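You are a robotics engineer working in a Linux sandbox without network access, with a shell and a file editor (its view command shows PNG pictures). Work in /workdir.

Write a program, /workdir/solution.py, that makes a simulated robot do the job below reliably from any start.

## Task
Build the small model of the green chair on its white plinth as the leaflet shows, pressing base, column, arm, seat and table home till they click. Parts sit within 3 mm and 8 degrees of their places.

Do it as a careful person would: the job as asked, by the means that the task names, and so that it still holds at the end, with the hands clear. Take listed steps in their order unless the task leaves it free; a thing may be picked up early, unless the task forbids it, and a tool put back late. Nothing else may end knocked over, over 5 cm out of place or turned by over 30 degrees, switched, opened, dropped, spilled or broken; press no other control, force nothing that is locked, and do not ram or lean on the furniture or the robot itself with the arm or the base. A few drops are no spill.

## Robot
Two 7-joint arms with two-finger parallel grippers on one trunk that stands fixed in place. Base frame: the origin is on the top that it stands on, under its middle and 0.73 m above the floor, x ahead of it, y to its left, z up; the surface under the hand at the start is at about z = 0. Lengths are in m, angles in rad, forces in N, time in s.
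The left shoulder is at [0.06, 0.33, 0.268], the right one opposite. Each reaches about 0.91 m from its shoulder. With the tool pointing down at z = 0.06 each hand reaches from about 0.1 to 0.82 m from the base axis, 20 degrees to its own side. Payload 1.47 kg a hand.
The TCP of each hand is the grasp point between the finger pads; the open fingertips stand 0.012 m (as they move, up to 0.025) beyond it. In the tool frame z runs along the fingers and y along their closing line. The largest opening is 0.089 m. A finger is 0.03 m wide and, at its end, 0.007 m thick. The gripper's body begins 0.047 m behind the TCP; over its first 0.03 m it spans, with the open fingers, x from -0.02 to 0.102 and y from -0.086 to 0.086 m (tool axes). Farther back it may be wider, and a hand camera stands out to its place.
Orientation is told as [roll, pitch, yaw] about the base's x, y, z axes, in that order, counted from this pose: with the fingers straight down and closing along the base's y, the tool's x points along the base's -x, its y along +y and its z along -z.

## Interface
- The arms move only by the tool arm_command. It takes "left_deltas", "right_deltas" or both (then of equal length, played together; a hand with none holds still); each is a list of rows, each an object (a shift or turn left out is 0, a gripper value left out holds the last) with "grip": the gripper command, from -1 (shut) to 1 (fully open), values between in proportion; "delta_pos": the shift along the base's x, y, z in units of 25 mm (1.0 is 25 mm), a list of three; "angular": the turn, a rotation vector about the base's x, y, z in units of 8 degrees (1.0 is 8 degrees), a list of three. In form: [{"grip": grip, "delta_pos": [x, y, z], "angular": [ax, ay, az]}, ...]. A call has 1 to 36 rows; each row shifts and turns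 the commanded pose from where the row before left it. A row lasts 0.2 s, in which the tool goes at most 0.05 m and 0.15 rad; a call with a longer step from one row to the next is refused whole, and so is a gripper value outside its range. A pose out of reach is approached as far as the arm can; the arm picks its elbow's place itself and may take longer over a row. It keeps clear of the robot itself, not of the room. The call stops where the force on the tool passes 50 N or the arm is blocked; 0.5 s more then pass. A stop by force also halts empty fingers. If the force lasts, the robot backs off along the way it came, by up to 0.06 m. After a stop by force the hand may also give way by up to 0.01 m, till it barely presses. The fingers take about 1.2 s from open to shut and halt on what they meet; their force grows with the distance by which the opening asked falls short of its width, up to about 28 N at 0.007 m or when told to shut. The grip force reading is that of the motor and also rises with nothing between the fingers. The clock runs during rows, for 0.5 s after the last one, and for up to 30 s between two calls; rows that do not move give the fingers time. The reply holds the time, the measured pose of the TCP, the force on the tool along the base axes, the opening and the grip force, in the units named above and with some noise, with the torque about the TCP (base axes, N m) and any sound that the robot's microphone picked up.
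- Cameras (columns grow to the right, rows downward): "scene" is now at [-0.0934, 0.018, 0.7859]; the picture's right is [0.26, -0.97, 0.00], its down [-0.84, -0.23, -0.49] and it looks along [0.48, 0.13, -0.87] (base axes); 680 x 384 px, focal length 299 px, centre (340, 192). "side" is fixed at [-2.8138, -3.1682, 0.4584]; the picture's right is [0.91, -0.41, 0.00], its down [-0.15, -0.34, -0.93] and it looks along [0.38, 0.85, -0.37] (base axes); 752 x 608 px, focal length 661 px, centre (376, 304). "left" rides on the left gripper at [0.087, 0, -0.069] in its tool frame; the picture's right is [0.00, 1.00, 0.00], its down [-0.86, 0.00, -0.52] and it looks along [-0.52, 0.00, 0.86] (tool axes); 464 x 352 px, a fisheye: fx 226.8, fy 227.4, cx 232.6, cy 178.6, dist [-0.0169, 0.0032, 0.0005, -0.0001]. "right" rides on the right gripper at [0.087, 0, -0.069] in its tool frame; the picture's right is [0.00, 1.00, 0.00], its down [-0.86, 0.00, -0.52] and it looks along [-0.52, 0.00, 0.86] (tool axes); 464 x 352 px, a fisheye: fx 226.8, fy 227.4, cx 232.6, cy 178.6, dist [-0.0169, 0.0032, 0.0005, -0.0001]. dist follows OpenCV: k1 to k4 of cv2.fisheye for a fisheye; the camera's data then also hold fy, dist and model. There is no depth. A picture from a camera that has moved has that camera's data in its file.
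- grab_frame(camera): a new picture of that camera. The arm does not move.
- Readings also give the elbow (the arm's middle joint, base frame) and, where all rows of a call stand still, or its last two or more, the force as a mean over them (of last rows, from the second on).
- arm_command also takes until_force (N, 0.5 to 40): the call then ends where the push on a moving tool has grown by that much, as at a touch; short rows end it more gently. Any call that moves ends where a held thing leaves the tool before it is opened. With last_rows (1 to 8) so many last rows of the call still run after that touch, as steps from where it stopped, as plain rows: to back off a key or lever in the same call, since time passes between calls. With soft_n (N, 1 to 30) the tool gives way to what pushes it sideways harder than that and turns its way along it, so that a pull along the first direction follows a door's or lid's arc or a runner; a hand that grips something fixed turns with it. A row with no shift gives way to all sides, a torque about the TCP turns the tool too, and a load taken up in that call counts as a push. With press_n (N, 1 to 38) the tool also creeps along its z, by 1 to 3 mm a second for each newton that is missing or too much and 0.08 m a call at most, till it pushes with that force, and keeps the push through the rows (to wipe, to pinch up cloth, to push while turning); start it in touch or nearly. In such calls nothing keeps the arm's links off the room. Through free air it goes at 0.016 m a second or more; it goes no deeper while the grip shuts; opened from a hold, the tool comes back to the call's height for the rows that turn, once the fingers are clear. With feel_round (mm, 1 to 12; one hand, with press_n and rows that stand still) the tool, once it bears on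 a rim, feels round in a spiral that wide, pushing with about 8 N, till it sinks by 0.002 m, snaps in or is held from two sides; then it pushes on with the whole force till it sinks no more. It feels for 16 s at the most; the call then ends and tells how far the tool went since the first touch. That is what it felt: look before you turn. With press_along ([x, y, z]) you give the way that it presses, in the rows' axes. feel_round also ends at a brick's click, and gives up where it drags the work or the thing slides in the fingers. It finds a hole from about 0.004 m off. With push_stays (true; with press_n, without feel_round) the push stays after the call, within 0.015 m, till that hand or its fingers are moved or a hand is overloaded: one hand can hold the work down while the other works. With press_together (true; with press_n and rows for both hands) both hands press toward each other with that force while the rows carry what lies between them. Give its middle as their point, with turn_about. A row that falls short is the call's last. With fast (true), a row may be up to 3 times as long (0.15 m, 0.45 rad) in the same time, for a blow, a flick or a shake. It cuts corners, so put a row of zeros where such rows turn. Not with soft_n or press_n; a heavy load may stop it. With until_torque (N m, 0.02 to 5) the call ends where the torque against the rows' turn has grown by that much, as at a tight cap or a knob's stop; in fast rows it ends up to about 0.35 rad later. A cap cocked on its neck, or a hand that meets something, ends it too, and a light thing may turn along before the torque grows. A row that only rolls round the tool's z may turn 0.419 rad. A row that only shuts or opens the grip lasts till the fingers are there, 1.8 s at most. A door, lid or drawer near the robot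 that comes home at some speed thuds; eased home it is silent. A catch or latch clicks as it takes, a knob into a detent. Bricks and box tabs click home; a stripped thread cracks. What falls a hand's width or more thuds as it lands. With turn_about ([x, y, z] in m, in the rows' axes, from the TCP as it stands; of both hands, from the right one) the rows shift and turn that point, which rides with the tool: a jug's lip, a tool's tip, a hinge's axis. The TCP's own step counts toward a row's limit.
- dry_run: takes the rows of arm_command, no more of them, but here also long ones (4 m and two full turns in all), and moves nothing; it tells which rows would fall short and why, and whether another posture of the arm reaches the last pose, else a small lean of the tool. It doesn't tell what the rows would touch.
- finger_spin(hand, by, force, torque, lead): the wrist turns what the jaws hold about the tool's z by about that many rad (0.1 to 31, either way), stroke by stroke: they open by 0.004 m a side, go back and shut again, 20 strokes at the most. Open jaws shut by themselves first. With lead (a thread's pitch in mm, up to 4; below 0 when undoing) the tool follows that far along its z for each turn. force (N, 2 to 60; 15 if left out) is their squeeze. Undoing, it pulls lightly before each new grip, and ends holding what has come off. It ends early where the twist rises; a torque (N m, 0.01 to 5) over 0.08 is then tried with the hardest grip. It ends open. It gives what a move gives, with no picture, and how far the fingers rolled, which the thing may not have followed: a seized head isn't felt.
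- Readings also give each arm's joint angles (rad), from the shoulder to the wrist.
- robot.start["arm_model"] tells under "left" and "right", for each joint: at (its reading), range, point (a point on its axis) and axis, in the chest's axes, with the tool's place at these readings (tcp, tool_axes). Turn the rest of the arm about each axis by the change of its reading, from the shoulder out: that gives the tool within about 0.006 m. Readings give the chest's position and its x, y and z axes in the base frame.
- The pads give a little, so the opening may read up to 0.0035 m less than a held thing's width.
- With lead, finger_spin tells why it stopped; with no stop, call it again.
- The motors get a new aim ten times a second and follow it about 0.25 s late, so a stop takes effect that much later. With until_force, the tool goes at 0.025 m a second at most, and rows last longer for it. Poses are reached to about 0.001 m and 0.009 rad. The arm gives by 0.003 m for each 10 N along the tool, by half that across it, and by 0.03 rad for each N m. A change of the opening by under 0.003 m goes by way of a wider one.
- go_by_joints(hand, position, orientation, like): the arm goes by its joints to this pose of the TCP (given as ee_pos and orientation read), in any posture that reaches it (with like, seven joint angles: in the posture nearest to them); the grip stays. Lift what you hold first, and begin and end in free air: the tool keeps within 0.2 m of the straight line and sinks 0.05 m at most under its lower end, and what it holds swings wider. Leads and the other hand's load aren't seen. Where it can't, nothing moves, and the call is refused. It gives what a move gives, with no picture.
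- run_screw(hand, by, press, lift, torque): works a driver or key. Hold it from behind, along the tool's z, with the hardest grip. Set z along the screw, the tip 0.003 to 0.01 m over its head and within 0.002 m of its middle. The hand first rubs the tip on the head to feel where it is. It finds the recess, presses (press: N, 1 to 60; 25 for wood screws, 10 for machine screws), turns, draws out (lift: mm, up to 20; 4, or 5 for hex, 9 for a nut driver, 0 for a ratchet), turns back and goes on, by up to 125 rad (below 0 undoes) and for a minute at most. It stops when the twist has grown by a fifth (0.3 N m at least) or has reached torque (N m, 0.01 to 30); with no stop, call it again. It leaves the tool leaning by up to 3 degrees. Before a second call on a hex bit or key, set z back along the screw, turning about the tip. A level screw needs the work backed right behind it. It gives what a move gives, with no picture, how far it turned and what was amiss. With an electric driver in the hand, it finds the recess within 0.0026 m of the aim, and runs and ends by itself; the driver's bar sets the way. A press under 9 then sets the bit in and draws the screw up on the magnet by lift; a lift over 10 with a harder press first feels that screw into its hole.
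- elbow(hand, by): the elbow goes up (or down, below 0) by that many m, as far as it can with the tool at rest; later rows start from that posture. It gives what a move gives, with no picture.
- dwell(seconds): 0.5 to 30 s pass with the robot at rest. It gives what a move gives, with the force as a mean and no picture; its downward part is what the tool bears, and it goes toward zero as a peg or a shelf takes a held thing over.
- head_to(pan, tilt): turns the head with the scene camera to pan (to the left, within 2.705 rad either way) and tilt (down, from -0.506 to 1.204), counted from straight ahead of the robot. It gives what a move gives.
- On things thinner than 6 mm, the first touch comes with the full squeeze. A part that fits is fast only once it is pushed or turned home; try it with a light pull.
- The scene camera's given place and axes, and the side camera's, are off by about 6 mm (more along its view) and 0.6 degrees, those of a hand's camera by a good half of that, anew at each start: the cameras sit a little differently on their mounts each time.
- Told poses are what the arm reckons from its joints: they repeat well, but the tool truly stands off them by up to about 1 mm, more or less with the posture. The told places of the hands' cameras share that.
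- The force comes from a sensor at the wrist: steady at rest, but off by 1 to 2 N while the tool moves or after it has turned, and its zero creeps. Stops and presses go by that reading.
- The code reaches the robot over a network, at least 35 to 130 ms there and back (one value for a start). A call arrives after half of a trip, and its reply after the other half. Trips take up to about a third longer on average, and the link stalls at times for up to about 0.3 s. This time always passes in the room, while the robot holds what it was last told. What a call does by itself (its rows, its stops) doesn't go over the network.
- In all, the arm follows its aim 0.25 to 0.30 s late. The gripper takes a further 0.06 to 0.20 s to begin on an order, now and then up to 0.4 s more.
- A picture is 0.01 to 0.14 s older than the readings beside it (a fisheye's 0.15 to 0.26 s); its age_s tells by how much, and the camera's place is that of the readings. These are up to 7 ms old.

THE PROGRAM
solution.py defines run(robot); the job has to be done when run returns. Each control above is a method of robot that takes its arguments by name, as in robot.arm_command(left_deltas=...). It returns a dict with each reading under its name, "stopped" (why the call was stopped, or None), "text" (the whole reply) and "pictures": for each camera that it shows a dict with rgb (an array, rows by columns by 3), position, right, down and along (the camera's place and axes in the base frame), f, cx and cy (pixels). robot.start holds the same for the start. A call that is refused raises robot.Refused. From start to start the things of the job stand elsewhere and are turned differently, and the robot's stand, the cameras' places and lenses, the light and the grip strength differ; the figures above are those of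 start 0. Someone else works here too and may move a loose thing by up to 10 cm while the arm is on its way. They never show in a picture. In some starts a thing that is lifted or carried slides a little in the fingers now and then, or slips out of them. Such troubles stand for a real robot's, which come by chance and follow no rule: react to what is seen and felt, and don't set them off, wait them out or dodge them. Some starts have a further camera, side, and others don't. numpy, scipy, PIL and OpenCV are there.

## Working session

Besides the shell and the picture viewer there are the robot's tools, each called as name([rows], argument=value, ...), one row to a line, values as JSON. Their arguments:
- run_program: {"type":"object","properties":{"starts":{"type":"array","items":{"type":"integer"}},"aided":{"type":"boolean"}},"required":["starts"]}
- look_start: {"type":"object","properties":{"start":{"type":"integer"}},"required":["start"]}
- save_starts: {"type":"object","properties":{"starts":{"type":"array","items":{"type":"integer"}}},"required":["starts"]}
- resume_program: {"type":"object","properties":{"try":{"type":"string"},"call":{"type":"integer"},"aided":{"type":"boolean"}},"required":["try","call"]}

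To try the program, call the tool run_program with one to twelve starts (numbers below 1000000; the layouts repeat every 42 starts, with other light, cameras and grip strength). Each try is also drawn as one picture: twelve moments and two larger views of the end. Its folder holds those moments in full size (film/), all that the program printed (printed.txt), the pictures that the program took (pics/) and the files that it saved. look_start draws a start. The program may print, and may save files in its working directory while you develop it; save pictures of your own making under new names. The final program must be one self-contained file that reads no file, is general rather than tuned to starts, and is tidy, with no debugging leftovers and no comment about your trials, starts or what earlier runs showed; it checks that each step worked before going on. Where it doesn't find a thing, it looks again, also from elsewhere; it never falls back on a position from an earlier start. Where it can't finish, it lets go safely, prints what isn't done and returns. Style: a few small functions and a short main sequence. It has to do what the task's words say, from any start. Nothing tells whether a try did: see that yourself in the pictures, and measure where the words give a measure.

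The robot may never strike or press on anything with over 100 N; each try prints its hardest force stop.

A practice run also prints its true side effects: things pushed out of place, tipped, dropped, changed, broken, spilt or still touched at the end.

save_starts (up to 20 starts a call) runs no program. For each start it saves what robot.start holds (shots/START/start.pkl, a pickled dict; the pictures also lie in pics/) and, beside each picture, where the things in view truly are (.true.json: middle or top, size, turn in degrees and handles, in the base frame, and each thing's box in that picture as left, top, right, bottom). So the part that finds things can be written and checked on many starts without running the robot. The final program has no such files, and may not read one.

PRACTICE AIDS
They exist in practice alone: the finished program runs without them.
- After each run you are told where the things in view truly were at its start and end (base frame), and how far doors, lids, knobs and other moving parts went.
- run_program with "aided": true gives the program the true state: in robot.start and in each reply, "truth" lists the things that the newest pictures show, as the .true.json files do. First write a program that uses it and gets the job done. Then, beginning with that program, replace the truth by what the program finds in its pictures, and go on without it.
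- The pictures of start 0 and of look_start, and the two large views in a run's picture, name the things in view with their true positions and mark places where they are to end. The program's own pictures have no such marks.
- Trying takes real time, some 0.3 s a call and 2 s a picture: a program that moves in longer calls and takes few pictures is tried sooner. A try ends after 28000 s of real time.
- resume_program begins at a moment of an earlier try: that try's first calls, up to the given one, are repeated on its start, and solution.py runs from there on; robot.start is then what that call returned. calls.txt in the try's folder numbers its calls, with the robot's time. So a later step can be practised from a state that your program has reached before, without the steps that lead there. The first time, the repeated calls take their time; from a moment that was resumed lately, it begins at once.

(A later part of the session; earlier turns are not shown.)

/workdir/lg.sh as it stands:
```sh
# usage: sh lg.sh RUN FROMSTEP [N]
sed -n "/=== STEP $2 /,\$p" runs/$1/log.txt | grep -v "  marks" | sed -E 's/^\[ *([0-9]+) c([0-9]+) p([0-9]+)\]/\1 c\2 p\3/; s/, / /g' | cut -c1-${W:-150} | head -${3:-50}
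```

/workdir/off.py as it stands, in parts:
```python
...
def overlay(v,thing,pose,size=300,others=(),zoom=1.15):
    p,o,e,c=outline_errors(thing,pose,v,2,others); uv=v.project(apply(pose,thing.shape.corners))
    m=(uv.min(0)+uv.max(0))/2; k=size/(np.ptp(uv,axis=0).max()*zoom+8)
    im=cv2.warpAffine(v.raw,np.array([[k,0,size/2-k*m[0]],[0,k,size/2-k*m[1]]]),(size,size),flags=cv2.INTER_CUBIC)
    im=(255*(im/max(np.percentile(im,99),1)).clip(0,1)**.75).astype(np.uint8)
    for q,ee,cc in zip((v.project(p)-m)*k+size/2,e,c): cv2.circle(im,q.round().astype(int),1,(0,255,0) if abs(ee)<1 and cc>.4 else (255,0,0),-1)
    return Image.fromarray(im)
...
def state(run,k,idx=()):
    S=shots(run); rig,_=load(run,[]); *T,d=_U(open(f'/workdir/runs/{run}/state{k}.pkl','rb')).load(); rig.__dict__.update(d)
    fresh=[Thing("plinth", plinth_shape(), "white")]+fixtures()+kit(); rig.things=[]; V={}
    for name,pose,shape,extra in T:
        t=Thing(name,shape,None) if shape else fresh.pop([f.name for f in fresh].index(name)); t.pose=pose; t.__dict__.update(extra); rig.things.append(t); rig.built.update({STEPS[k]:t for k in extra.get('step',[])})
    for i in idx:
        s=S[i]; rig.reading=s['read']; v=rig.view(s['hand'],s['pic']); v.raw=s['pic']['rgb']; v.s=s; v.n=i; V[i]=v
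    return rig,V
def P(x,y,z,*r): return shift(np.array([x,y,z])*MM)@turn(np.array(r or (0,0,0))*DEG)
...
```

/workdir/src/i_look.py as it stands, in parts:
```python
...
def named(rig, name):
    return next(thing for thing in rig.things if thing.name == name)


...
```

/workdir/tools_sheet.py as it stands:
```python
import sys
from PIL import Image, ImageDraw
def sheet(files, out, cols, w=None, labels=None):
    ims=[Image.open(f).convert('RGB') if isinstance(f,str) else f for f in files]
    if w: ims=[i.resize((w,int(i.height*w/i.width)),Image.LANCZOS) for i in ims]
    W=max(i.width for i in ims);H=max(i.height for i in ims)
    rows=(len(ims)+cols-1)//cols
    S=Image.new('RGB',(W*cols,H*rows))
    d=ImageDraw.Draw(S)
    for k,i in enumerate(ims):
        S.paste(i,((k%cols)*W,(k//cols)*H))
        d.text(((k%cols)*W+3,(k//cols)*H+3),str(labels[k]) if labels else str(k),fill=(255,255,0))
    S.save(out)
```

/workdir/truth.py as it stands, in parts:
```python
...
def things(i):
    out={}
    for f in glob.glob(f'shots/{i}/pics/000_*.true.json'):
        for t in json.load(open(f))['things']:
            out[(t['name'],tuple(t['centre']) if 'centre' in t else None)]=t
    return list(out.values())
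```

run_program(starts=[1,3,10,25], aided=true)

```text
start 1: the program ran to its end; ended at 250 s after 145 calls; force stops 0; side effects: none; picture: runs/040_start1/film.png
truly, at the start (base frame, m): model castor middle [0.182, -0.105, 0.011], turned 8.0 degrees; model castor middle [0.202, 0.096, 0.011], turned -166.0 degrees; model castor middle [0.184, 0.317, 0.011], turned 163.0 degrees; model castor middle [0.15, 0.072, 0.011], turned 69.0 degrees; model castor middle [0.287, 0.15, 0.011], turned 68.0 degrees; model tablet middle [0.276, -0.085, 0.03], turned -90.0 degrees; model bottle middle [0.18, 0.03, 0.023], turned -175.0 degrees; model sign middle [0.228, -0.085, 0.027], turned -90.0 degrees; model star base middle [0.442, -0.131, 0.022], turned -90.0 degrees; model column middle [0.324, 0.419, 0.051], turned -90.0 degrees; model swing arm middle [0.168, 0.414, 0.009], turned -103.0 degrees; model seat middle [0.429, 0.247, 0.068], turned 168.0 degrees; model table middle [0.272, -0.215, 0.027], turned -90.0 degrees; model table rest middle [0.274, -0.168, 0.014], turned -90.0 degrees; model parts board middle [0.361, 0.349, 0.014], turned -90.0 degrees; board marker middle [0.342, -0.339, 0.071], turned -90.0 degrees
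truly, at the end (base frame, m): model castor middle [0.166, -0.111, 0.011], turned -5.0 degrees; model castor middle [0.202, 0.096, 0.011], turned -166.0 degrees; model castor middle [0.15, 0.072, 0.011], turned 69.0 degrees; model tablet middle [0.276, -0.088, 0.03], turned -90.0 degrees; model bottle middle [0.18, 0.03, 0.023], turned -175.0 degrees; model sign middle [0.193, -0.092, 0.002], turned -90.0 degrees; model star base middle [0.442, -0.131, 0.022], turned -90.0 degrees; model column middle [0.324, 0.419, 0.051], turned -90.0 degrees; model swing arm middle [0.168, 0.414, 0.009], turned -103.0 degrees; model seat middle [0.117, -0.214, 0.058], turned -102.0 degrees; model table middle [0.272, -0.216, 0.027], turned -90.0 degrees; lamp post middle [0.434, -0.401, 0.097], turned -90.0 degrees
truly, parts that move: display table bottle holder slides from 0 (shut) to 86 (open) mm: 0 at the start, 0 to 0 on the way, 0 at the end
Stopped, as no hand can grasp the sign. Not built in: sign, castor, castor, castor, castor, castor, star base, column, swing arm, seat, table, tablet, bottle

start 3: the program ran to its end; ended at 853 s after 468 calls; force stops 0; side effects: none; picture: runs/040_start3/film.png
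truly, at the start (base frame, m): model castor middle [0.205, 0.299, 0.011], turned -172.0 degrees; model castor middle [0.162, 0.233, 0.011], turned -28.0 degrees; model castor middle [0.221, 0.084, 0.011], turned -30.0 degrees; model castor middle [0.153, 0.17, 0.011], turned 165.0 degrees; model castor middle [0.287, 0.223, 0.011], turned -30.0 degrees; model tablet middle [0.276, 0.014, 0.03], turned -90.0 degrees; model bottle middle [0.206, 0.15, 0.023], turned 164.0 degrees; model sign middle [0.228, 0.014, 0.027], turned -90.0 degrees; model star base middle [0.439, -0.017, 0.022], turned -94.0 degrees; model column middle [0.303, 0.506, 0.051], turned -91.0 degrees; model swing arm middle [0.162, 0.444, 0.043], turned 62.0 degrees; model seat middle [0.352, 0.391, 0.07], turned 99.0 degrees; model table middle [0.272, -0.115, 0.027], turned -90.0 degrees; model parts board middle [0.339, 0.435, 0.014], turned -91.0 degrees; model table rest middle [0.274, -0.068, 0.014], turned -90.0 degrees; leaflet middle [0.635, 0.204, 0.133], turned -90.0 degrees
truly, at the end (base frame, m): model castor middle [0.434, 0.28, 0.027], turned -23.0 degrees; model castor middle [0.489, 0.204, 0.027], turned 137.0 degrees; model castor middle [0.221, 0.084, 0.011], turned -30.0 degrees; model castor middle [0.344, 0.157, 0.027], turned -119.0 degrees; model castor middle [0.344, 0.251, 0.027], turned 136.0 degrees; model tablet middle [0.276, 0.014, 0.03], turned -90.0 degrees; model bottle middle [0.206, 0.15, 0.023], turned 164.0 degrees; model sign middle [0.31, 0.205, 0.031], turned -90.0 degrees; model star base middle [0.439, -0.017, 0.022], turned -94.0 degrees; model column middle [0.303, 0.506, 0.051], turned -91.0 degrees; model swing arm middle [0.162, 0.444,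 0.043], turned 62.0 degrees; model seat middle [0.352, 0.391, 0.07], turned 99.0 degrees; model table middle [0.272, -0.115, 0.027], turned -90.0 degrees; lamp post middle [0.434, -0.301, 0.097], turned -90.0 degrees
truly, parts that move: display table bottle holder slides from 0 (shut) to 86 (open) mm: 0 at the start, 0 to 0 on the way, 0 at the end
Stopped, as something is in the way to the castor. Not built in: castor, star base, column, swing arm, seat, table, tablet, bottle

start 10: the program ran to its end; ended at 1744 s after 936 calls; force stops 0; side effects: none; picture: runs/040_start10/film.png
truly, at the start (base frame, m): model castor middle [0.186, 0.087, 0.011], turned -77.0 degrees; model castor middle [0.173, 0.253, 0.011], turned -65.0 degrees; model castor middle [0.145, 0.095, 0.011], turned -154.0 degrees; model castor middle [0.194, 0.159, 0.008], turned -96.0 degrees; model tablet middle [0.266, -0.084, 0.03], turned -89.0 degrees; model bottle middle [0.161, 0.041, 0.023], turned 117.0 degrees; model star base middle [0.43, -0.126, 0.022], turned -93.0 degrees; model column middle [0.324, 0.419, 0.051], turned -90.0 degrees; model swing arm middle [0.315, 0.226, 0.026], turned 31.0 degrees; model seat middle [0.429, 0.294, 0.073], turned 21.0 degrees; model table middle [0.264, -0.214, 0.027], turned -89.0 degrees; leaflet middle [0.635, 0.104, 0.133], turned -90.0 degrees; model parts board middle [0.361, 0.349, 0.014], turned -90.0 degrees; model table rest middle [0.265, -0.167, 0.014], turned -89.0 degrees; lamp post middle [0.434, -0.401, 0.097], turned -90.0 degrees; board marker middle [0.342, -0.339, 0.071], turned -90.0 degrees
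truly, at the end (base frame, m): model castor middle [0.186, 0.087, 0.011], turned -62.0 degrees; model castor middle [0.174, 0.252, 0.011], turned -76.0 degrees; model castor middle [0.144, 0.094, 0.011], turned -155.0 degrees; model castor middle [0.194, 0.159, 0.008], turned -96.0 degrees; model tablet middle [0.266, -0.084, 0.03], turned -89.0 degrees; model bottle middle [0.161, 0.041, 0.023], turned 117.0 degrees; model sign middle [0.31, 0.104, 0.031], turned -90.0 degrees; model star base middle [0.43, -0.126, 0.022], turned -93.0 degrees; model column middle [0.324, 0.419, 0.051], turned -90.0 degrees; model swing arm middle [0.606, -0.244, 0.043], turned -155.0 degrees; model seat middle [0.429, 0.294, 0.073], turned 21.0 degrees; model table middle [0.264, -0.214, 0.027], turned -89.0 degrees; lamp post middle [0.434, -0.401, 0.097], turned -90.0 degrees
truly, parts that move: display table bottle holder slides from 0 (shut) to 86 (open) mm: 0 at the start, 0 to 0 on the way, 0 at the end
Stopped, as the castor does not go into its place. Not built in: castor, castor, castor, castor, castor, star base, column, swing arm, seat, table, tablet, bottle

start 25: the program ran to its end; ended at 1832 s after 974 calls; force stops 0; side effects: none; picture: runs/040_start25/film.png
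truly, at the start (base frame, m): model castor middle [0.184, -0.075, 0.011], turned 119.0 degrees; model castor middle [0.201, 0.264, 0.011], turned 145.0 degrees; model castor middle [0.24, 0.209, 0.026], turned 68.0 degrees; model castor middle [0.366, 0.031, 0.011], turned 36.0 degrees; model castor middle [0.191, 0.201, 0.011], turned -42.0 degrees; model tablet middle [0.276, -0.036, 0.03], turned -90.0 degrees; model bottle middle [0.319, 0.032, 0.017], turned 169.0 degrees; model sign middle [0.228, -0.036, 0.027], turned -90.0 degrees; model star base middle [0.442, -0.081, 0.022], turned -90.0 degrees; model column middle [0.296, 0.467, 0.051], turned -87.0 degrees; model swing arm middle [0.404, 0.478, 0.055], turned -33.0 degrees; model seat middle [0.345, 0.138, 0.075], turned -165.0 degrees; model table middle [0.272, -0.166, 0.027], turned -90.0 degrees; model parts board middle [0.337, 0.399, 0.014], turned -87.0 degrees; board marker middle [0.342, -0.289, 0.071], turned -90.0 degrees; model table rest middle [0.274, -0.119, 0.014], turned -90.0 degrees
truly, at the end (base frame, m): model tablet middle [0.276, -0.036, 0.03], turned -90.0 degrees; model bottle middle [0.608, -0.221, 0.023], turned 10.0 degrees; model sign middle [0.31, 0.154, 0.031], turned -90.0 degrees; model star base middle [0.442, -0.081, 0.022], turned -90.0 degrees; model column middle [0.296, 0.467, 0.051], turned -87.0 degrees; model swing arm middle [0.404, 0.478, 0.055], turned -33.0 degrees; model seat middle [0.131, -0.151, 0.058], turned -66.0 degrees; model table middle [0.272, -0.166, 0.027], turned -90.0 degrees; lamp post middle [0.434, -0.351, 0.097], turned -90.0 degrees
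truly, parts that move: display table bottle holder slides from 0 (shut) to 86 (open) mm: 0 at the start, 0 to 0 on the way, 0 at the end
Stopped, as the castor is nowhere to be seen. Not built in: castor, castor, castor, star base, column, swing arm, seat, table, tablet, bottle
```

```bash
cd /workdir; for r in 1 3 10 25; do tail -1 runs/040_start$r/log.txt; done; W=210 sh lg.sh 040_start1 0 45
```

```text
[ 372 c145 p42] END cpu 66.89
[1093 c468 p92] END cpu 112.2
[2220 c936 p239] END cpu 339.2
[2281 c974 p248] END cpu 319.8
230 c80 p28 === STEP 0 sign cpu 52.78
253 c90 p31 seat 0.7295 0.8833 <[435.0 272.5 14.4] [17.8 14.5 -101.1]> 0.7295 0.8795 <[435.0 272.5 14.4] [17.8 14.5 -101.1]>
254 c90 p31 move seat False 2.639 left take 0.4571 38° leave 0.3682 34° 0 <[76.8 0.0 116.1] [-117.7 -117.7 18.3]> <[90.8 -263.3 2.1] [-0.7 15.9 5.0]>
266 c95 p32 pregrasp 0.6425 [0.7 0.5 1.0] t20/21
274 c98 p32 width 0.0053 0.005
285 c102 p33 in hand 0.03794 0.07315 <[2.8 15.3 0.9] [11.1 -2.4 -3.8]>
285 c102 p33    vs truth [0.0 -26.0 -4.2] t16/28 parent
292 c104 p33 lowered [-0.269 -0.387 -0.482] [0.4 -0.2 -0.2]
325 c120 p36 sign 0.5881 0.9307 <[179.1 -92.7 2.3] [-127.0 0.1 -127.5]> 0.5755 0.9295 <[209.1 -92.7 2.4] [127.5 0.2 -127.0]>
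325 c120 p36 sits? sign [-100.308 -196.042 -13.533] 90.24
325 c120 p36 FAILED no hand can grasp the sign
346 c131 p39 sign 0.7244 0.8703 <[209.5 -92.8 2.0] [0.3 -87.9 -0.2]> 0.7244 0.8682 <[209.5 -92.8 2.0] [-124.8 -0.4 129.5]>
346 c131 p39 sits? sign [-99.764 -196.082 -13.519] 87.93
346 c131 p39 FAILED no hand can grasp the sign
368 c143 p42 sign 0.7564 0.8977 <[209.0 -92.6 2.6] [-0.0 -89.9 -0.1]> 0.7079 0.8972 <[209.0 -92.6 2.5] [-0.1 -89.7 -0.1]>
368 c143 p42 sits? sign [-100.271 -196.07 -13.67] 89.86
368 c143 p42 FAILED no hand can grasp the sign
372 c145 p42 END cpu 66.89
```

```bash
cd /workdir; cat sv.py; cat tr.py; sed -n '/^9[0-9] /p;/^10[0-9] /p' runs/040_start1/moves.txt | sed 's/, / /g' | cut -c1-170; python tr.py 040_start1 seat sign; python sv.py 040_start1 32 33 34 35
```

```text
# usage: python sv.py RUN idx... [z=ZOOM@x,y,z(mm)]  -> tmp/a.png
from off import *
run=sys.argv[1]; idx=[int(a) for a in sys.argv[2:] if '=' not in a]; z=[a[2:] for a in sys.argv[2:] if a.startswith('z=')]
rig,V=load(run,idx); ims=[]
for v in V:
    im=v.raw
    if z:
        k,p=z[0].split('@'); k=float(k); uv=v.project(np.array([eval(p)])*MM)[0]
        im=cv2.warpAffine(v.raw,np.array([[k,0,170-k*uv[0]],[0,k,170-k*uv[1]]]),(340,340),flags=cv2.INTER_CUBIC)
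    ims.append(Image.fromarray((255*(im/np.percentile(im,99.5)).clip(0,1)**.8).astype(np.uint8)[::-1,::-1]))
sheet(ims,'tmp/a.png',min(len(ims),4 if z else 3))
# usage: python tr.py RUN name...   prints changes of the true places
import sys,pickle,numpy as np
def shots(run):
    with open(f'/workdir/runs/{run}/shots.pkl','rb') as f:
        while 1:
            try: yield pickle.load(f)
            except EOFError: return
last={}
for i,s in enumerate(shots(sys.argv[1])):
    for t in s['truth'] or []:
        n=t['name'].replace('model ','')
        if any(a in n for a in sys.argv[2:]):
            r=(*[round(x*1e3) for x in t['centre']],t.get('yaw'),t.get('tilt'))
            if r not in last.setdefault(n,[])[-(6 if n=='castor' else 1):]: last[n].append(r); print(i,n,r,end='; ')
print()
91 go_by_joints left <[420.0 300.2 528.1] [177.0 -0.0 31.2]> [0.4 -0.7 0.6] w88.8 {} 
92 arm_command left <[420.0 300.0 527.8] [177.1 -0.2 31.2]> [-0.1 -0.6 0.2] w14.8 {} 
93 go_by_joints left <[405.4 133.1 136.0] [-141.4 15.2 -5.0]> [-0.1 -1.3 0.5] w14.8 {} 
94 dwell right <[420.0 -360.5 528.7] [-177.1 0.0 -31.4]> [-1.8 0.0 -0.2] w88.8 {} 
96 arm_command left <[409.3 156.0 105.9] [-141.5 15.2 -4.9]> [0.0 0.0 0.0] w14.8 {'until_force': 5} 
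97 arm_command left <[411.3 163.3 96.3] [-141.5 15.1 -4.9]> [0.1 -0.2 0.2] w14.8 {'until_force': 4} 
98 arm_command left <[410.3 162.7 96.1] [-141.6 15.1 -4.9]> [0.1 -0.2 -0.2] w5.3 {} 
99 arm_command left <[410.8 162.8 141.5] [-141.6 15.2 -4.9]> [0.1 0.0 -0.6] w5.3 {'until_force': 12} 
100 go_by_joints left <[196.9 -253.4 137.4] [-104.2 -113.0 33.6]> [1.5 2.8 -0.8] w5.6 {} 
101 dwell right <[420.0 -360.4 528.7] [-177.1 -0.2 -31.4]> [-1.9 0.1 -0.3] w88.8 {} 
103 arm_command left <[195.5 -240.7 93.5] [-102.1 -118.5 48.8]> [0.4 2.7 1.7] w5.9 {'until_force': 5} 
104 arm_command left <[195.8 -242.3 87.9] [-101.8 -119.3 49.4]> [0.4 -0.2 -0.2] w5.3 {'until_force': 3} 
105 arm_command left <[195.8 -241.9 86.7] [-101.8 -119.3 49.4]> [-0.2 0.0 -0.2] w15.1 {} 
106 arm_command left <[223.1 -229.1 126.9] [-101.8 -119.3 49.4]> [-0.1 0.3 -0.5] w14.8 {'until_force': 10} 
107 go_by_joints left <[450.5 -2.4 358.9] [149.4 58.3 -20.2]> [0.6 0.3 0.3] w14.8 {} 
108 go_by_joints left <[419.4 300.1 528.4] [177.0 0.1 31.4]> [0.9 0.4 0.2] w14.8 {} 
109 arm_command left <[419.5 299.9 528.3] [-177.1 0.1 -31.0]> [0.4 -0.1 -0.3] w88.5 {} 
2 sign (228, -85, 27, -90.0, 0); 2 seat (429, 247, 68, 168.0, 21); 32 sign (193, -92, 2, -90.0, 90); 32 seat (113, -231, 107, -100.0, 28); 33 seat (117, -214, 58, -102.0, 17); 
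```

View /workdir/tmp/a.png

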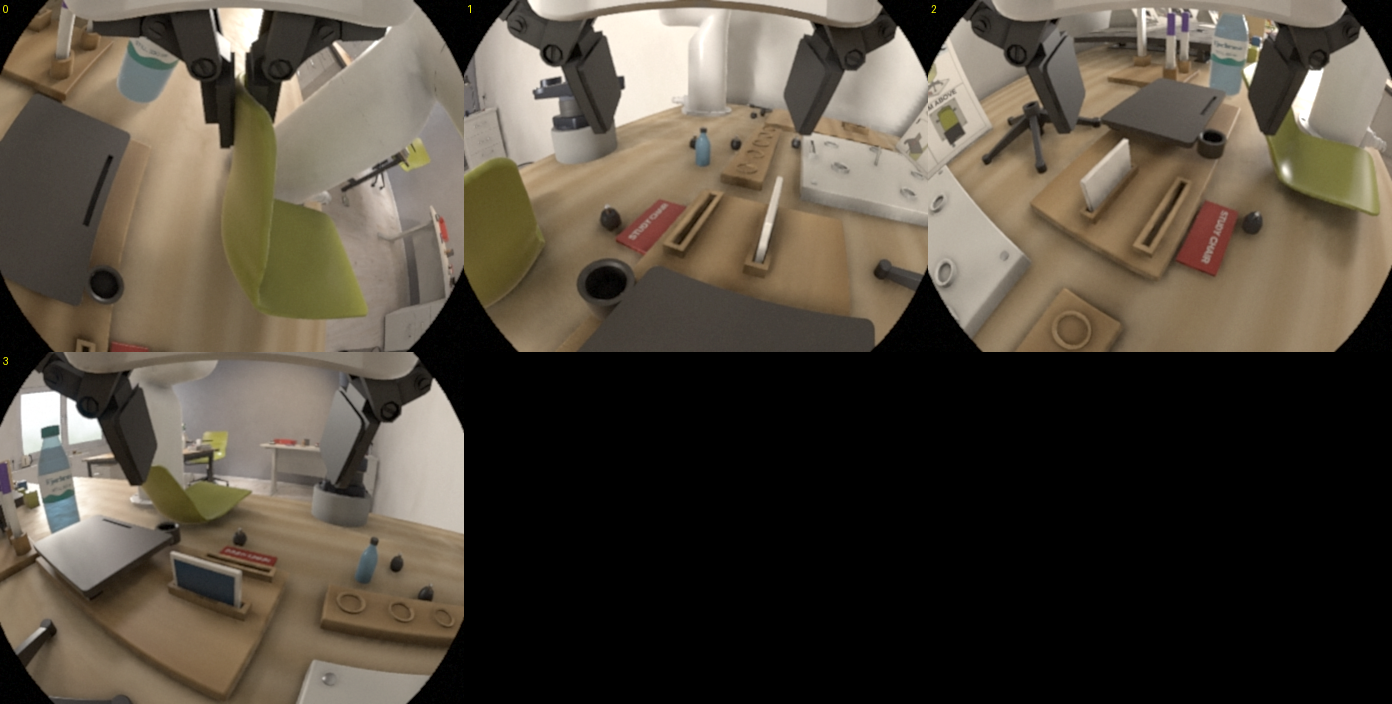

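```bash
cd /workdir; W=200 sh lg.sh 040_start3 0 110 | grep -v "sits?" | cut -d' ' -f2- | cut -c1-165
```

```text
c87 p28 === STEP 0 sign cpu 54.35
c98 p31 sign 0.8646 0.6334 <[228.2 14.0 12.0] [-0.0 0.0 0.2]> 0.8597 0.6334 <[228.2 14.0 12.0] [-0.0 0.0 0.2]>
c98 p31 move sign True 0.2385 right take 0.2299 0° leave 0.008617 0° 0 <[0.0 0.0 39.5] [127.3 127.3 0.0]> <[309.0 204.9 15.5] [-0.0 -0.0 0.0]>
c105 p32 pregrasp 0.8467 [0.1 -0.0 -0.0] t0/0
c108 p32 width 0.004 0.0036
c120 p35 in hand 0.6861 0.8783 <[0.2 1.3 0.2] [1.0 0.2 -0.1]>
c120 p35    vs truth [0.2 0.1 0.2] t0/0 parent [0.235 -0.217 -0.271]
c122 p35 lowered [0.431 -0.006 8.372] [0.5 -0.2 0.6]
c123 p35 pressed 2 {'feel_round': 4} [0.331 -0.106 1.372] [0.5 -0.2 0.7] stopped in row 8 (right hand): it sank and bears again or is held from two sides; the comman
c135 p38 check 0.7267 [-0.5 0.1 -0.6] t0/0
c135 p38 === STEP 1 castor cpu 60.34
c150 p41 castor 0.6443 0.7812 <[151.2 169.8 -0.0] [1.5 10.4 -2.8]> 0.6379 0.7691 <[151.0 170.0 0.0] [-12.8 9.4 -137.9]>
c150 p41 move castor True 0.5608 right take 0.244 20° leave 0.3168 20° 0 <[7.5 0.0 29.7] [177.3 -0.0 -31.3]> <[488.2 204.9 16.0] [-0.0 0.0 150.0]>
c157 p42 pregrasp 0.8107 [-0.1 -0.5 -0.2] t0/0
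c160 p42 width 0.0168 0.0167
c165 p43 in hand 0.5933 0.6247 <[0.3 -0.0 0.2] [0.0 -1.2 -0.0]>
c165 p43    vs truth [0.2 -0.5 -0.9] t1/0 parent [0.416 0.013 0.027]
c167 p43 lowered [0.798 -0.135 3.003] [0.3 -0.8 0.3]
c168 p43 pressed 2 {'feel_round': 4} [0.198 -1.635 3.003] [0.2 0.5 0.6] stopped in row 8 (right hand): it sank and bears again or is held from two sides; the command
c171 p44 in hand 0.5977 0.5726 <[0.3 -0.1 0.1] [-0.0 -1.4 0.0]>
c171 p44    vs truth [0.1 0.3 -0.6] t1/1 parent [0.431 0.054 0.015]
c173 p44 lowered [0.532 0.668 3.613] [0.0 -0.2 0.1]
c174 p44 pressed 2 {'feel_round': 4} [1.832 -4.332 5.113] [0.2 0.3 0.3] stopped in row 8 (right hand): it sank and bears again or is held from two sides; the command
c181 p46 in hand 0.6838 0.7635 <[1.4 -0.1 0.5] [0.0 -2.8 0.0]>
c181 p46    vs truth [-0.2 0.8 -0.2] t2/3 parent [0.355 0.097 0.16]
c183 p46 lowered [-0.236 -0.037 3.638] [0.1 0.2 0.3]
c184 p46 pressed 2 {'feel_round': 4} [-1.536 -1.337 4.638] [0.5 0.5 1.1] stopped in row 8 (right hand): it sank and bears again or is held from two sides; the comman
c192 p46 FAILED the castor does not go into its place
c206 p49 castor 0.6073 0.7716 <[161.6 232.8 -0.2] [0.4 0.4 -5.0]> 0.5992 0.7703 <[161.5 232.7 -0.2] [0.5 0.8 64.0]>
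c206 p49 move castor True 0.8036 right take 0.4868 20° leave 0.3168 20° 0 <[7.5 0.0 29.7] [177.3 -0.0 -31.3]> <[488.2 204.9 16.0] [-0.0 0.0 150.0]>
c213 p50 pregrasp 0.8245 [-0.3 -0.3 -0.2] t0/0
c216 p50 width 0.0168 0.0167
c221 p51 in hand 0.5168 0.609 <[-0.1 -0.2 0.4] [-0.0 -0.6 -0.0]>
c221 p51    vs truth [0.6 -0.1 0.2] t0/0 parent [0.494 0.061 0.007]
c223 p51 lowered [0.251 0.147 3.664] [0.6 0.0 0.5]
c224 p51 pressed 2 {'feel_round': 4} [0.551 -0.253 2.164] [0.3 0.3 1.5] stopped in row 8 (right hand): it sank and bears again or is held from two sides; the command
c231 p53 no route left [0.105 -0.501 0.002 1.744 -0.035 1.548 0.099] [1.066 -0.246 -0.169 2.896 -1.626 0.879 0.113]
c231 p53 no route left [0.105 -0.501 0.002 1.744 -0.035 1.548 0.099] [0.308 -0.263 0.537 2.85 -1.5 0.683 0.061]
c235 p54 check 0.5892 [-0.8 1.2 -0.6] t0/0
c235 p54 === STEP 2 castor cpu 75.81
c252 p57 castor 0.4991 0.7793 <[201.3 296.6 1.1] [-13.2 22.3 12.3]> 0.4793 0.7657 <[205.3 291.1 5.1] [-55.6 42.7 80.2]>
c252 p57 move castor True 1.016 right take 0.454 20° leave 0.272 20° 0 <[0.9 0.0 32.1] [177.3 -0.0 -31.3]> <[432.9 281.0 16.0] [-0.0 0.0 150.0]>
c259 p58 pregrasp 0.8088 [-0.6 0.0 -0.1] t0/0
c262 p58 width 0.0168 0.0167
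c265 p58 refused right [1.169 0.798 0.052 1.107 0.293 1.372 1.133] [1.097 1.136 0.038 0.524 -0.151 1.518 -1.367] it found no way there; nothing moved
c267 p58 refused right [1.136 0.85 0.091 1.021 0.201 1.395 0.789] [1.097 1.136 0.038 0.524 -0.151 1.518 -1.367] it found no way there; nothing moved
c269 p58 refused right [1.11 0.892 0.124 0.949 0.105 1.401 0.449] [1.097 1.136 0.038 0.524 -0.151 1.518 -1.367] it found no way there; nothing moved
c271 p58 refused right [1.089 0.955 0.157 0.843 0.01 1.443 0.096] [1.097 1.136 0.038 0.524 -0.151 1.518 -1.367] it found no way there; nothing moved
c273 p58 refused right [1.07 0.995 0.185 0.777 -0.077 1.456 -0.257] [1.097 1.136 0.038 0.524 -0.151 1.518 -1.367] it found no way there; nothing moved
c278 p59 in hand 0.4517 0.5495 <[-0.1 -0.2 0.6] [0.0 -1.9 -0.0]>
c278 p59    vs truth [1.5 -0.0 -0.7] t1/0 parent [0.164 0.03 0.031]
c280 p59 lowered [1.032 -0.842 3.168] [0.1 -0.2 -0.2]
c281 p59 pressed 2 {'feel_round': 4} [1.232 -1.942 2.468] [0.3 0.3 0.7] stopped in row 8 (right hand): it sank and bears again or is held from two sides; the command
c291 p62 check 0.6222 [-1.1 0.5 -0.1] t0/0
c291 p62 === STEP 3 castor cpu 82.36
c291 p62 no route right [1.157 1.079 0.11 0.812 -0.593 1.262 -2.536] [-0.138 -0.498 0.017 1.741 0.05 1.551 -0.113]
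c308 p65 castor 0.6691 0.6663 <[286.5 222.1 -0.6] [-8.0 1.6 2.3]> 0.6691 0.6503 <[288.1 223.0 -0.9] [-7.4 -5.9 64.1]>
c308 p65 move castor True 0.9302 right take 0.5441 0° leave 0.09623 0° 0 <[7.0 0.0 31.0] [0.0 180.0 0.0]> <[343.5 251.9 16.0] [-0.0 -0.0 -15.0]>
c315 p66 pregrasp 0.4397 [-0.4 0.4 -0.2] t0/0
c318 p66 width 0.0168 0.0167
c331 p69 in hand 0.5809 0.7356 <[-1.3 0.1 0.7] [0.0 2.3 0.0]>
c331 p69    vs truth [-0.3 0.6 0.5] t2/1 parent [0.102 -0.179 -0.11]
c333 p69 lowered [-0.018 -0.357 0.751] [0.2 -0.3 0.7]
c346 p72 check 0.5385 [-1.2 1.6 -1.6] t0/0
c346 p72 === STEP 4 castor cpu 90.16
c346 p72 no route right [1.347 0.93 -0.361 1.04 0.169 1.386 -0.654] [-0.138 -0.498 0.017 1.741 0.05 1.551 -0.113]
c362 p75 castor 0.648 0.613 <[223.4 82.2 0.4] [24.2 -18.9 -170.6]> 0.6383 0.6106 <[228.0 87.6 11.2] [-27.7 -112.5 55.3]>
c362 p75 move castor True 0.5096 right take 0.3525 10° leave 0.157 10° 0 <[3.8 0.0 30.7] [179.3 -0.0 -15.7]> <[343.5 157.9 16.0] [-0.0 0.0 135.0]>
c369 p76 pregrasp 0.6326 [-0.2 -0.1 -0.1] t0/0
c371 p76 met at <[-0.1 -0.3 -8.6] [0.0 -0.0 0.0]>
c372 p76 FAILED something is in the way to the castor
c388 p79 castor 0.5009 0.7026 <[147.6 164.5 9.6] [-99.8 40.5 -42.4]> 0.5013 0.6971 <[154.7 169.7 -0.2] [4.9 -4.2 -30.9]>
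c388 p79 move castor True 0.4777 right take 0.167 20° leave 0.3091 20° 0 <[7.5 0.0 29.7] [177.3 -0.0 -31.3]> <[343.5 157.9 16.0] [-0.0 0.0 60.0]>
c395 p80 pregrasp 0.8304 [-0.1 0.2 -0.2] t0/0
c398 p80 width 0.0163 0.0167
c403 p81 no route left [0.094 -0.499 0.01 1.745 -0.033 1.548 0.103] [1.283 -0.644 -0.012 2.886 -0.821 1.082 -1.091]
c403 p81 in hand 0.4628 0.4824 <[0.4 -0.0 -0.2] [0.0 -0.7 0.0]>
c403 p81    vs truth [0.5 0.0 -1.4] t0/1 parent [0.636 -0.496 0.252]
c405 p81 lowered [0.15 0.157 2.143] [0.2 -0.3 0.3]
c416 p84 check 0.4057 [-0.5 1.2 -1.3] t0/0
c416 p84 === STEP 5 castor cpu 105.4
c430 p87 castor 0.6273 0.6657 <[220.5 81.7 0.7] [-14.5 3.7 -0.8]> 0.602 0.6587 <[221.5 81.7 0.8] [-2.5 -19.6 -142.9]>
c430 p87 move castor True 0.5552 right take 0.4412 0° leave 0.09387 0° 0 <[0.0 0.0 31.0] [180.0 -0.0 0.0]> <[433.0 128.8 16.0] [-0.0 -0.0 -60.0]>
c437 p88 pregrasp 0.7818 [-0.0 -0.2 -0.1] t0/0
c439 p88 met at <[0.2 -0.2 -5.9] [-0.1 -0.3 -0.1]>
c440 p88 FAILED something is in the way to the castor
c455 p91 castor 0.6217 0.68 <[220.3 80.3 0.8] [-24.2 3.6 -1.6]> 0.6091 0.6601 <[220.1 80.2 0.9] [-25.5 4.2 -4.9]>
c455 p91 move castor True 0.7829 right take 0.2452 10° leave 0.09767 10° 0 <[4.2 0.0 32.6] [179.3 -0.0 -15.7]> <[433.0 128.8 16.0] [-0.0 0.0 120.0]>
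c462 p92 pregrasp 0.6642 [-0.1 -0.2 -0.1] t0/0
c464 p92 met at <[-0.2 -0.9 -6.4] [-0.1 0.0 -0.0]>
c465 p92 FAILED something is in the way to the castor
c468 p92 END cpu 112.2
```

```bash
cd /workdir; W=220 sh lg.sh 040_start10 0 300 | grep -vE "sits\?|no route|refused|width|pregrasp" | cut -d' ' -f2- | sed -E "s/stopped in row 8 \(.*hand\): //; s/\{'feel_round': 4\}/F/; s/ parent.*//; s/(castor [0-9.]+ [0-9.]+ <[^>]*>).*/\1/" | cut -c1-150 | head -60; python tr.py 040_start10 castor arm | cut -c1-2500
```

```text
c85 p28 === STEP 0 sign cpu 49.4
c96 p31 swing arm 0.615 0.8612 <[319.1 291.4 24.4] [83.6 -3.9 76.4]> 0.615 0.8603 <[319.1 291.4 24.4] [83.6 -4.0 76.4]>
c96 p31 move swing arm False 3.375 right take 0.9685 47° leave 0.4085 30° 0 <[-69.7 73.7 85.7] [145.0 72.5 -38.9]> <[650.6 -259.9 0.1] [0.2 -0.8 32.7]
c112 p33 in hand 0.2638 0.8588 <[0.8 0.1 1.3] [-3.2 2.2 2.4]>
c112 p33    vs truth [0.3 0.6 -0.6] t3/3
c114 p33 lowered [-0.057 -0.03 -0.924] [0.3 -0.3 0.4]
c127 p36 sign 0.7749 0.8731 <[218.2 -84.6 12.0] [0.0 -0.0 1.3]> 0.6249 0.868 <[218.7 -84.6 11.8] [0.0 -1.2 1.3]>
c127 p36 move sign True 0.4063 left take 0.2245 15° leave 0.1818 15° 0 <[0.0 4.3 38.9] [119.3 119.3 -15.7]> <[309.6 103.5 15.5] [0.0 -0.0 179.9]>
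c148 p40 in hand 0.8624 0.9354 <[0.2 0.2 0.5] [0.2 0.1 -0.3]>
c148 p40    vs truth [-0.6 -0.8 -0.8] t0/0
c150 p40 lowered [-0.347 -0.222 0.069] [0.0 0.3 0.3]
c160 p43 check 0.8575 [-0.1 -0.9 -1.2] t0/0
c160 p43 === STEP 1 castor cpu 59.76
c175 p46 castor 0.5424 0.6743 <[147.7 -16.6 0.5] [6.4 23.4 -2.3]>
c175 p46 move castor True 0.7172 right take 0.5666 10° leave 0.1506 10° 0 <[3.8 0.0 30.7] [179.3 -0.0 -15.7]> <[488.8 103.3 16.0] [0.0 0.0 59.9]>
c199 p48 in hand 0.3067 0.5838 <[0.8 -0.1 -0.5] [-0.1 2.5 0.0]>
c199 p48    vs truth [0.5 0.9 -1.9] t2/0
c201 p48 lowered [-0.016 1.098 -0.203] [1.1 0.9 1.0]
c215 p51 check 0.5964 [1.3 2.4 -0.9] t0/0
c231 p54 castor 0.6259 0.4345 <[487.5 96.4 24.6] [-91.4 -71.4 -64.7]>
c247 p59 castor 0.5486 0.9288 <[480.6 101.4 23.7] [-13.4 87.1 22.1]>
c258 p62 castor 0.6329 0.467 <[487.4 97.9 18.4] [-61.0 -12.4 -30.3]>
c323 p82 seat 0.7937 0.8685 <[430.2 299.2 13.0] [7.5 -10.3 111.5]> 0.7145 0.8703 <[430.2 299.2 13.0] [7.5 -10.2 111.5]>
c323 p82 table 0.7563 0.8128 <[237.1 -267.9 19.0] [-0.1 0.3 -179.0]> 0.7563 0.7887 <[315.9 -159.5 19.1] [-0.2 -0.3 0.9]>
c323 p82 star base 0.6251 0.8989 <[422.3 -125.4 -1.6] [-0.2 -0.0 -74.5]> 0.3996 0.09953 <[250.7 -198.6 37.2] [6.1 -8.0 39.3]>
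c323 p82 tablet 0.7126 0.9324 <[265.7 -84.3 12.0] [0.0 0.0 1.0]> 0.5626 0.9322 <[265.1 -83.8 10.7] [-1.4 1.5 -179.1]>
c323 p82 bottle 0.2895 0.8404 <[161.1 42.1 -2.7] [3.2 -1.7 60.8]> 0.2888 0.8344 <[161.0 42.4 -2.8] [3.6 -3.3 97.9]>
c323 p82 swing arm 0.2523 0.9453 <[651.6 -259.7 -0.4] [0.6 -2.1 34.2]> 0.2523 0.637 <[544.6 -257.1 100.9] [-103.6 38.9 -108.3]>
c323 p82 column 0.6809 0.6686 <[323.1 418.9 12.0] [-0.0 0.0 0.0]> 0.6809 0.3126 <[321.7 419.4 40.5] [167.9 55.6 5.7]>
c323 p82 castor 0.602 0.8309 <[202.5 156.4 1.1] [18.2 -40.3 -84.9]>
c323 p82 castor 0.496 0.9107 <[182.0 86.9 -0.7] [-20.8 20.6 -86.4]>
c323 p82 castor 0.4764 0.9008 <[495.4 104.4 18.0] [-33.3 -43.0 68.9]>
c323 p82 castor 0.4283 0.9402 <[151.0 89.9 3.6] [-69.2 -11.6 68.3]>
c323 p82 castor 0.3294 0.9094 <[172.6 260.0 14.0] [120.1 -49.7 26.0]>
c335 p85 castor 0.6503 0.4423 <[480.8 104.3 22.2] [-13.8 88.6 -10.4]>
c335 p85 FAILED the castor is nowhere to be seen
c350 p88 castor 0.6017 0.367 <[496.6 103.8 22.4] [-18.1 -97.5 -10.7]>
c366 p93 castor 0.5115 0.9242 <[490.2 113.2 24.0] [82.8 -40.3 23.2]>
c376 p96 castor 0.6252 0.4605 <[495.2 98.9 22.2] [-27.6 -86.5 -41.5]>
c439 p116 seat 0.81 0.8785 <[430.2 298.9 13.1] [7.4 -10.0 111.5]> 0.6885 0.8764 <[430.2 299.0 13.1] [7.4 -10.0 111.4]>
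c439 p116 table 0.672 0.8077 <[316.1 -159.6 19.8] [-0.4 -1.1 0.8]> 0.665 0.8041 <[316.1 -159.6 19.8] [-0.3 -1.1 0.8]>
c439 p116 star base 0.6116 0.912 <[422.3 -125.4 -1.6] [0.0 0.0 -74.5]> 0.3441 0.09361 <[294.5 -237.6 55.9] [7.7 -21.2 -141.1]>
c439 p116 tablet 0.6773 0.9486 <[265.7 -84.1 12.0] [0.0 0.0 1.0]> 0.5273 0.95 <[264.6 -83.8 10.6] [-3.2 1.4 -179.1]>
c439 p116 bottle 0.2795 0.7219 <[160.8 41.7 -3.6] [1.5 -3.3 174.9]> 0.2794 0.6947 <[160.6 42.2 -3.3] [4.9 -4.2 123.1]>
c439 p116 swing arm 0.2616 0.9466 <[651.6 -259.7 -0.6] [0.8 -2.1 34.1]> 0.2616 0.6219 <[544.7 -257.1 100.5] [-103.7 38.9 -108.0]>
c439 p116 column 0.5297 0.6023 <[323.4 418.8 12.0] [-0.0 -0.0 -0.0]> 0.5287 0.6023 <[323.4 418.8 12.0] [-0.0 -0.0 -0.0]>
c439 p116 castor 0.6342 0.8154 <[204.9 156.0 5.6] [-75.3 -45.0 71.4]>
c439 p116 castor 0.4625 0.8569 <[182.5 90.0 -0.4] [-17.9 35.6 -135.8]>
c439 p116 castor 0.3537 0.9364 <[145.0 96.4 -1.9] [0.3 9.3 -158.1]>
c439 p116 castor 0.4002 0.9489 <[171.9 261.1 6.0] [27.2 -94.9 133.7]>
c439 p116 castor 0.4949 0.7939 <[481.4 106.2 19.0] [29.6 57.8 25.8]>
c449 p119 castor 0.6285 0.709 <[143.5 93.4 -0.2] [-5.0 10.1 2.3]>
c449 p119 move castor True 1.472 right take 0.4604 10° leave 0.7028 10° 0.0022 <[3.8 0.0 30.7] [-0.0 -170.0 -0.0]> <[488.8 103.3 16.0] [-0.0 0.0 -75.1
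c468 p122 in hand 0.2889 0.6761 <[-1.1 0.2 -0.7] [0.0 -1.0 -0.0]>
c468 p122    vs truth [-0.3 0.7 0.2] t0/0
c469 p122 lowered [0.515 1.205 22.159] [0.5 -0.1 0.8]
c470 p122 pressed 2 F [-0.685 1.905 22.159] [0.0 -0.2 2.8] None
c479 p125 in hand 0.7846 0.7792 <[-0.1 0.1 0.0] [0.1 0.4 -0.0]>
c479 p125    vs truth [0.4 0.8 -0.5] t0/1
c480 p125 lowered [0.732 1.202 22.138] [-0.2 0.0 1.1]
2 swing arm (315, 226, 26, 31.0, 76); 4 castor (186, 87, 11, -77.0, 0); 4 castor (173, 253, 11, -65.0, 0); 4 castor (151, -18, 11, 165.0, 0); 4 castor (145, 95, 11, -154.0, 0); 4 castor (194, 159, 8, -96.0, 90); 5 castor strip (225, 91, 7, -98.0, 0); 32 swing arm (602, -256, 91, -54.0, 3); 33 swing arm (601, -258, 43, -56.0, 2); 47 castor (489, 103, 73, 164.0, 0); 48 castor (489, 104, 27, 162.0, 0); 49 castor (186, 87, 11, -77.0, 0); 49 castor (173, 253, 11, -65.0, 0); 120 castor (489, 104, 73, 131.0, 0); 122 castor (489, 104, 27, 172.0, 0); 122 castor (487, 104, 71, 131.0, 1); 122 castor (194, 159, 8, -96.0, 90); 125 castor (489, 104, 27, -178.0, 0); 125 castor (486, 101, 71, 131.0, 1); 126 castor (186, 87, 11, -77.0, 0); 128 castor (173, 253, 11, -65.0, 0); 128 castor (489, 105, 27, -168.0, 0); 128 castor (144, 94, 11, -155.0, 0); 128 castor (194, 159, 8, -96.0, 90); 194 swing arm (607, -245, 88, -155.0, 1); 195 swing arm (606, -244, 43, -155.0, 2); 199 castor (488, 104, 74, 104.0, 1); 200 castor (489, 102, 71, 104.0, 0); 200 castor (489, 104, 27, -166.0, 0); 201 castor (186, 87, 11, -77.0, 0); 201 castor (489, 103, 71, 104.0, 0); 201 castor (489, 105, 27, -162.0, 0); 201 castor (144, 94, 11, -155.0, 0); 201 castor (194, 159, 8, -96.0, 90); 202 castor (174, 252, 11, -76.0, 0); 202 castor (489, 105, 27, -161.0, 0); 205 castor (186, 87, 11, -77.0, 0); 236 castor (489, 104, 72, -2.0, 0); 237 castor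 (490, 103, 71, -2.0, 0); 237 castor (489, 104, 27, -160.0, 0); 237 castor (144, 94, 11, -155.0, 0); 237 castor (194, 159, 8, -96.0, 90); 238 castor (491, 103, 71, 13.0, 0); 238 castor (174, 252, 11, -76.0, 0); 238 castor (489, 105, 27, -159.0, 0); 
```

```bash
cd /workdir; cat > tmp/cv.py <<'E'
import sys; sys.path.insert(0,'/workdir')
from off import *
ims=[]
for run,k,idx,p in [('040_start10',1,[43,44,45],(151,-18,0)),('040_start10',1,[48,49,50,51,52,53,59,60,61],(489,104,16)),('040_start3',2,[69,70,71],(344,251,16)),('040_start3',2,[84,85,86],(221,84,0))]:
    rig,V=state(run,k,idx); c=named(rig,'castor')
    for v in V.values(): ims.append(overlay(v,c,P(*p),250,others=rig.things[:1],zoom=2).rotate(180))
sheet(ims,'tmp/a.png',6)
E
python tmp/cv.py
```

```text
(no output)
```

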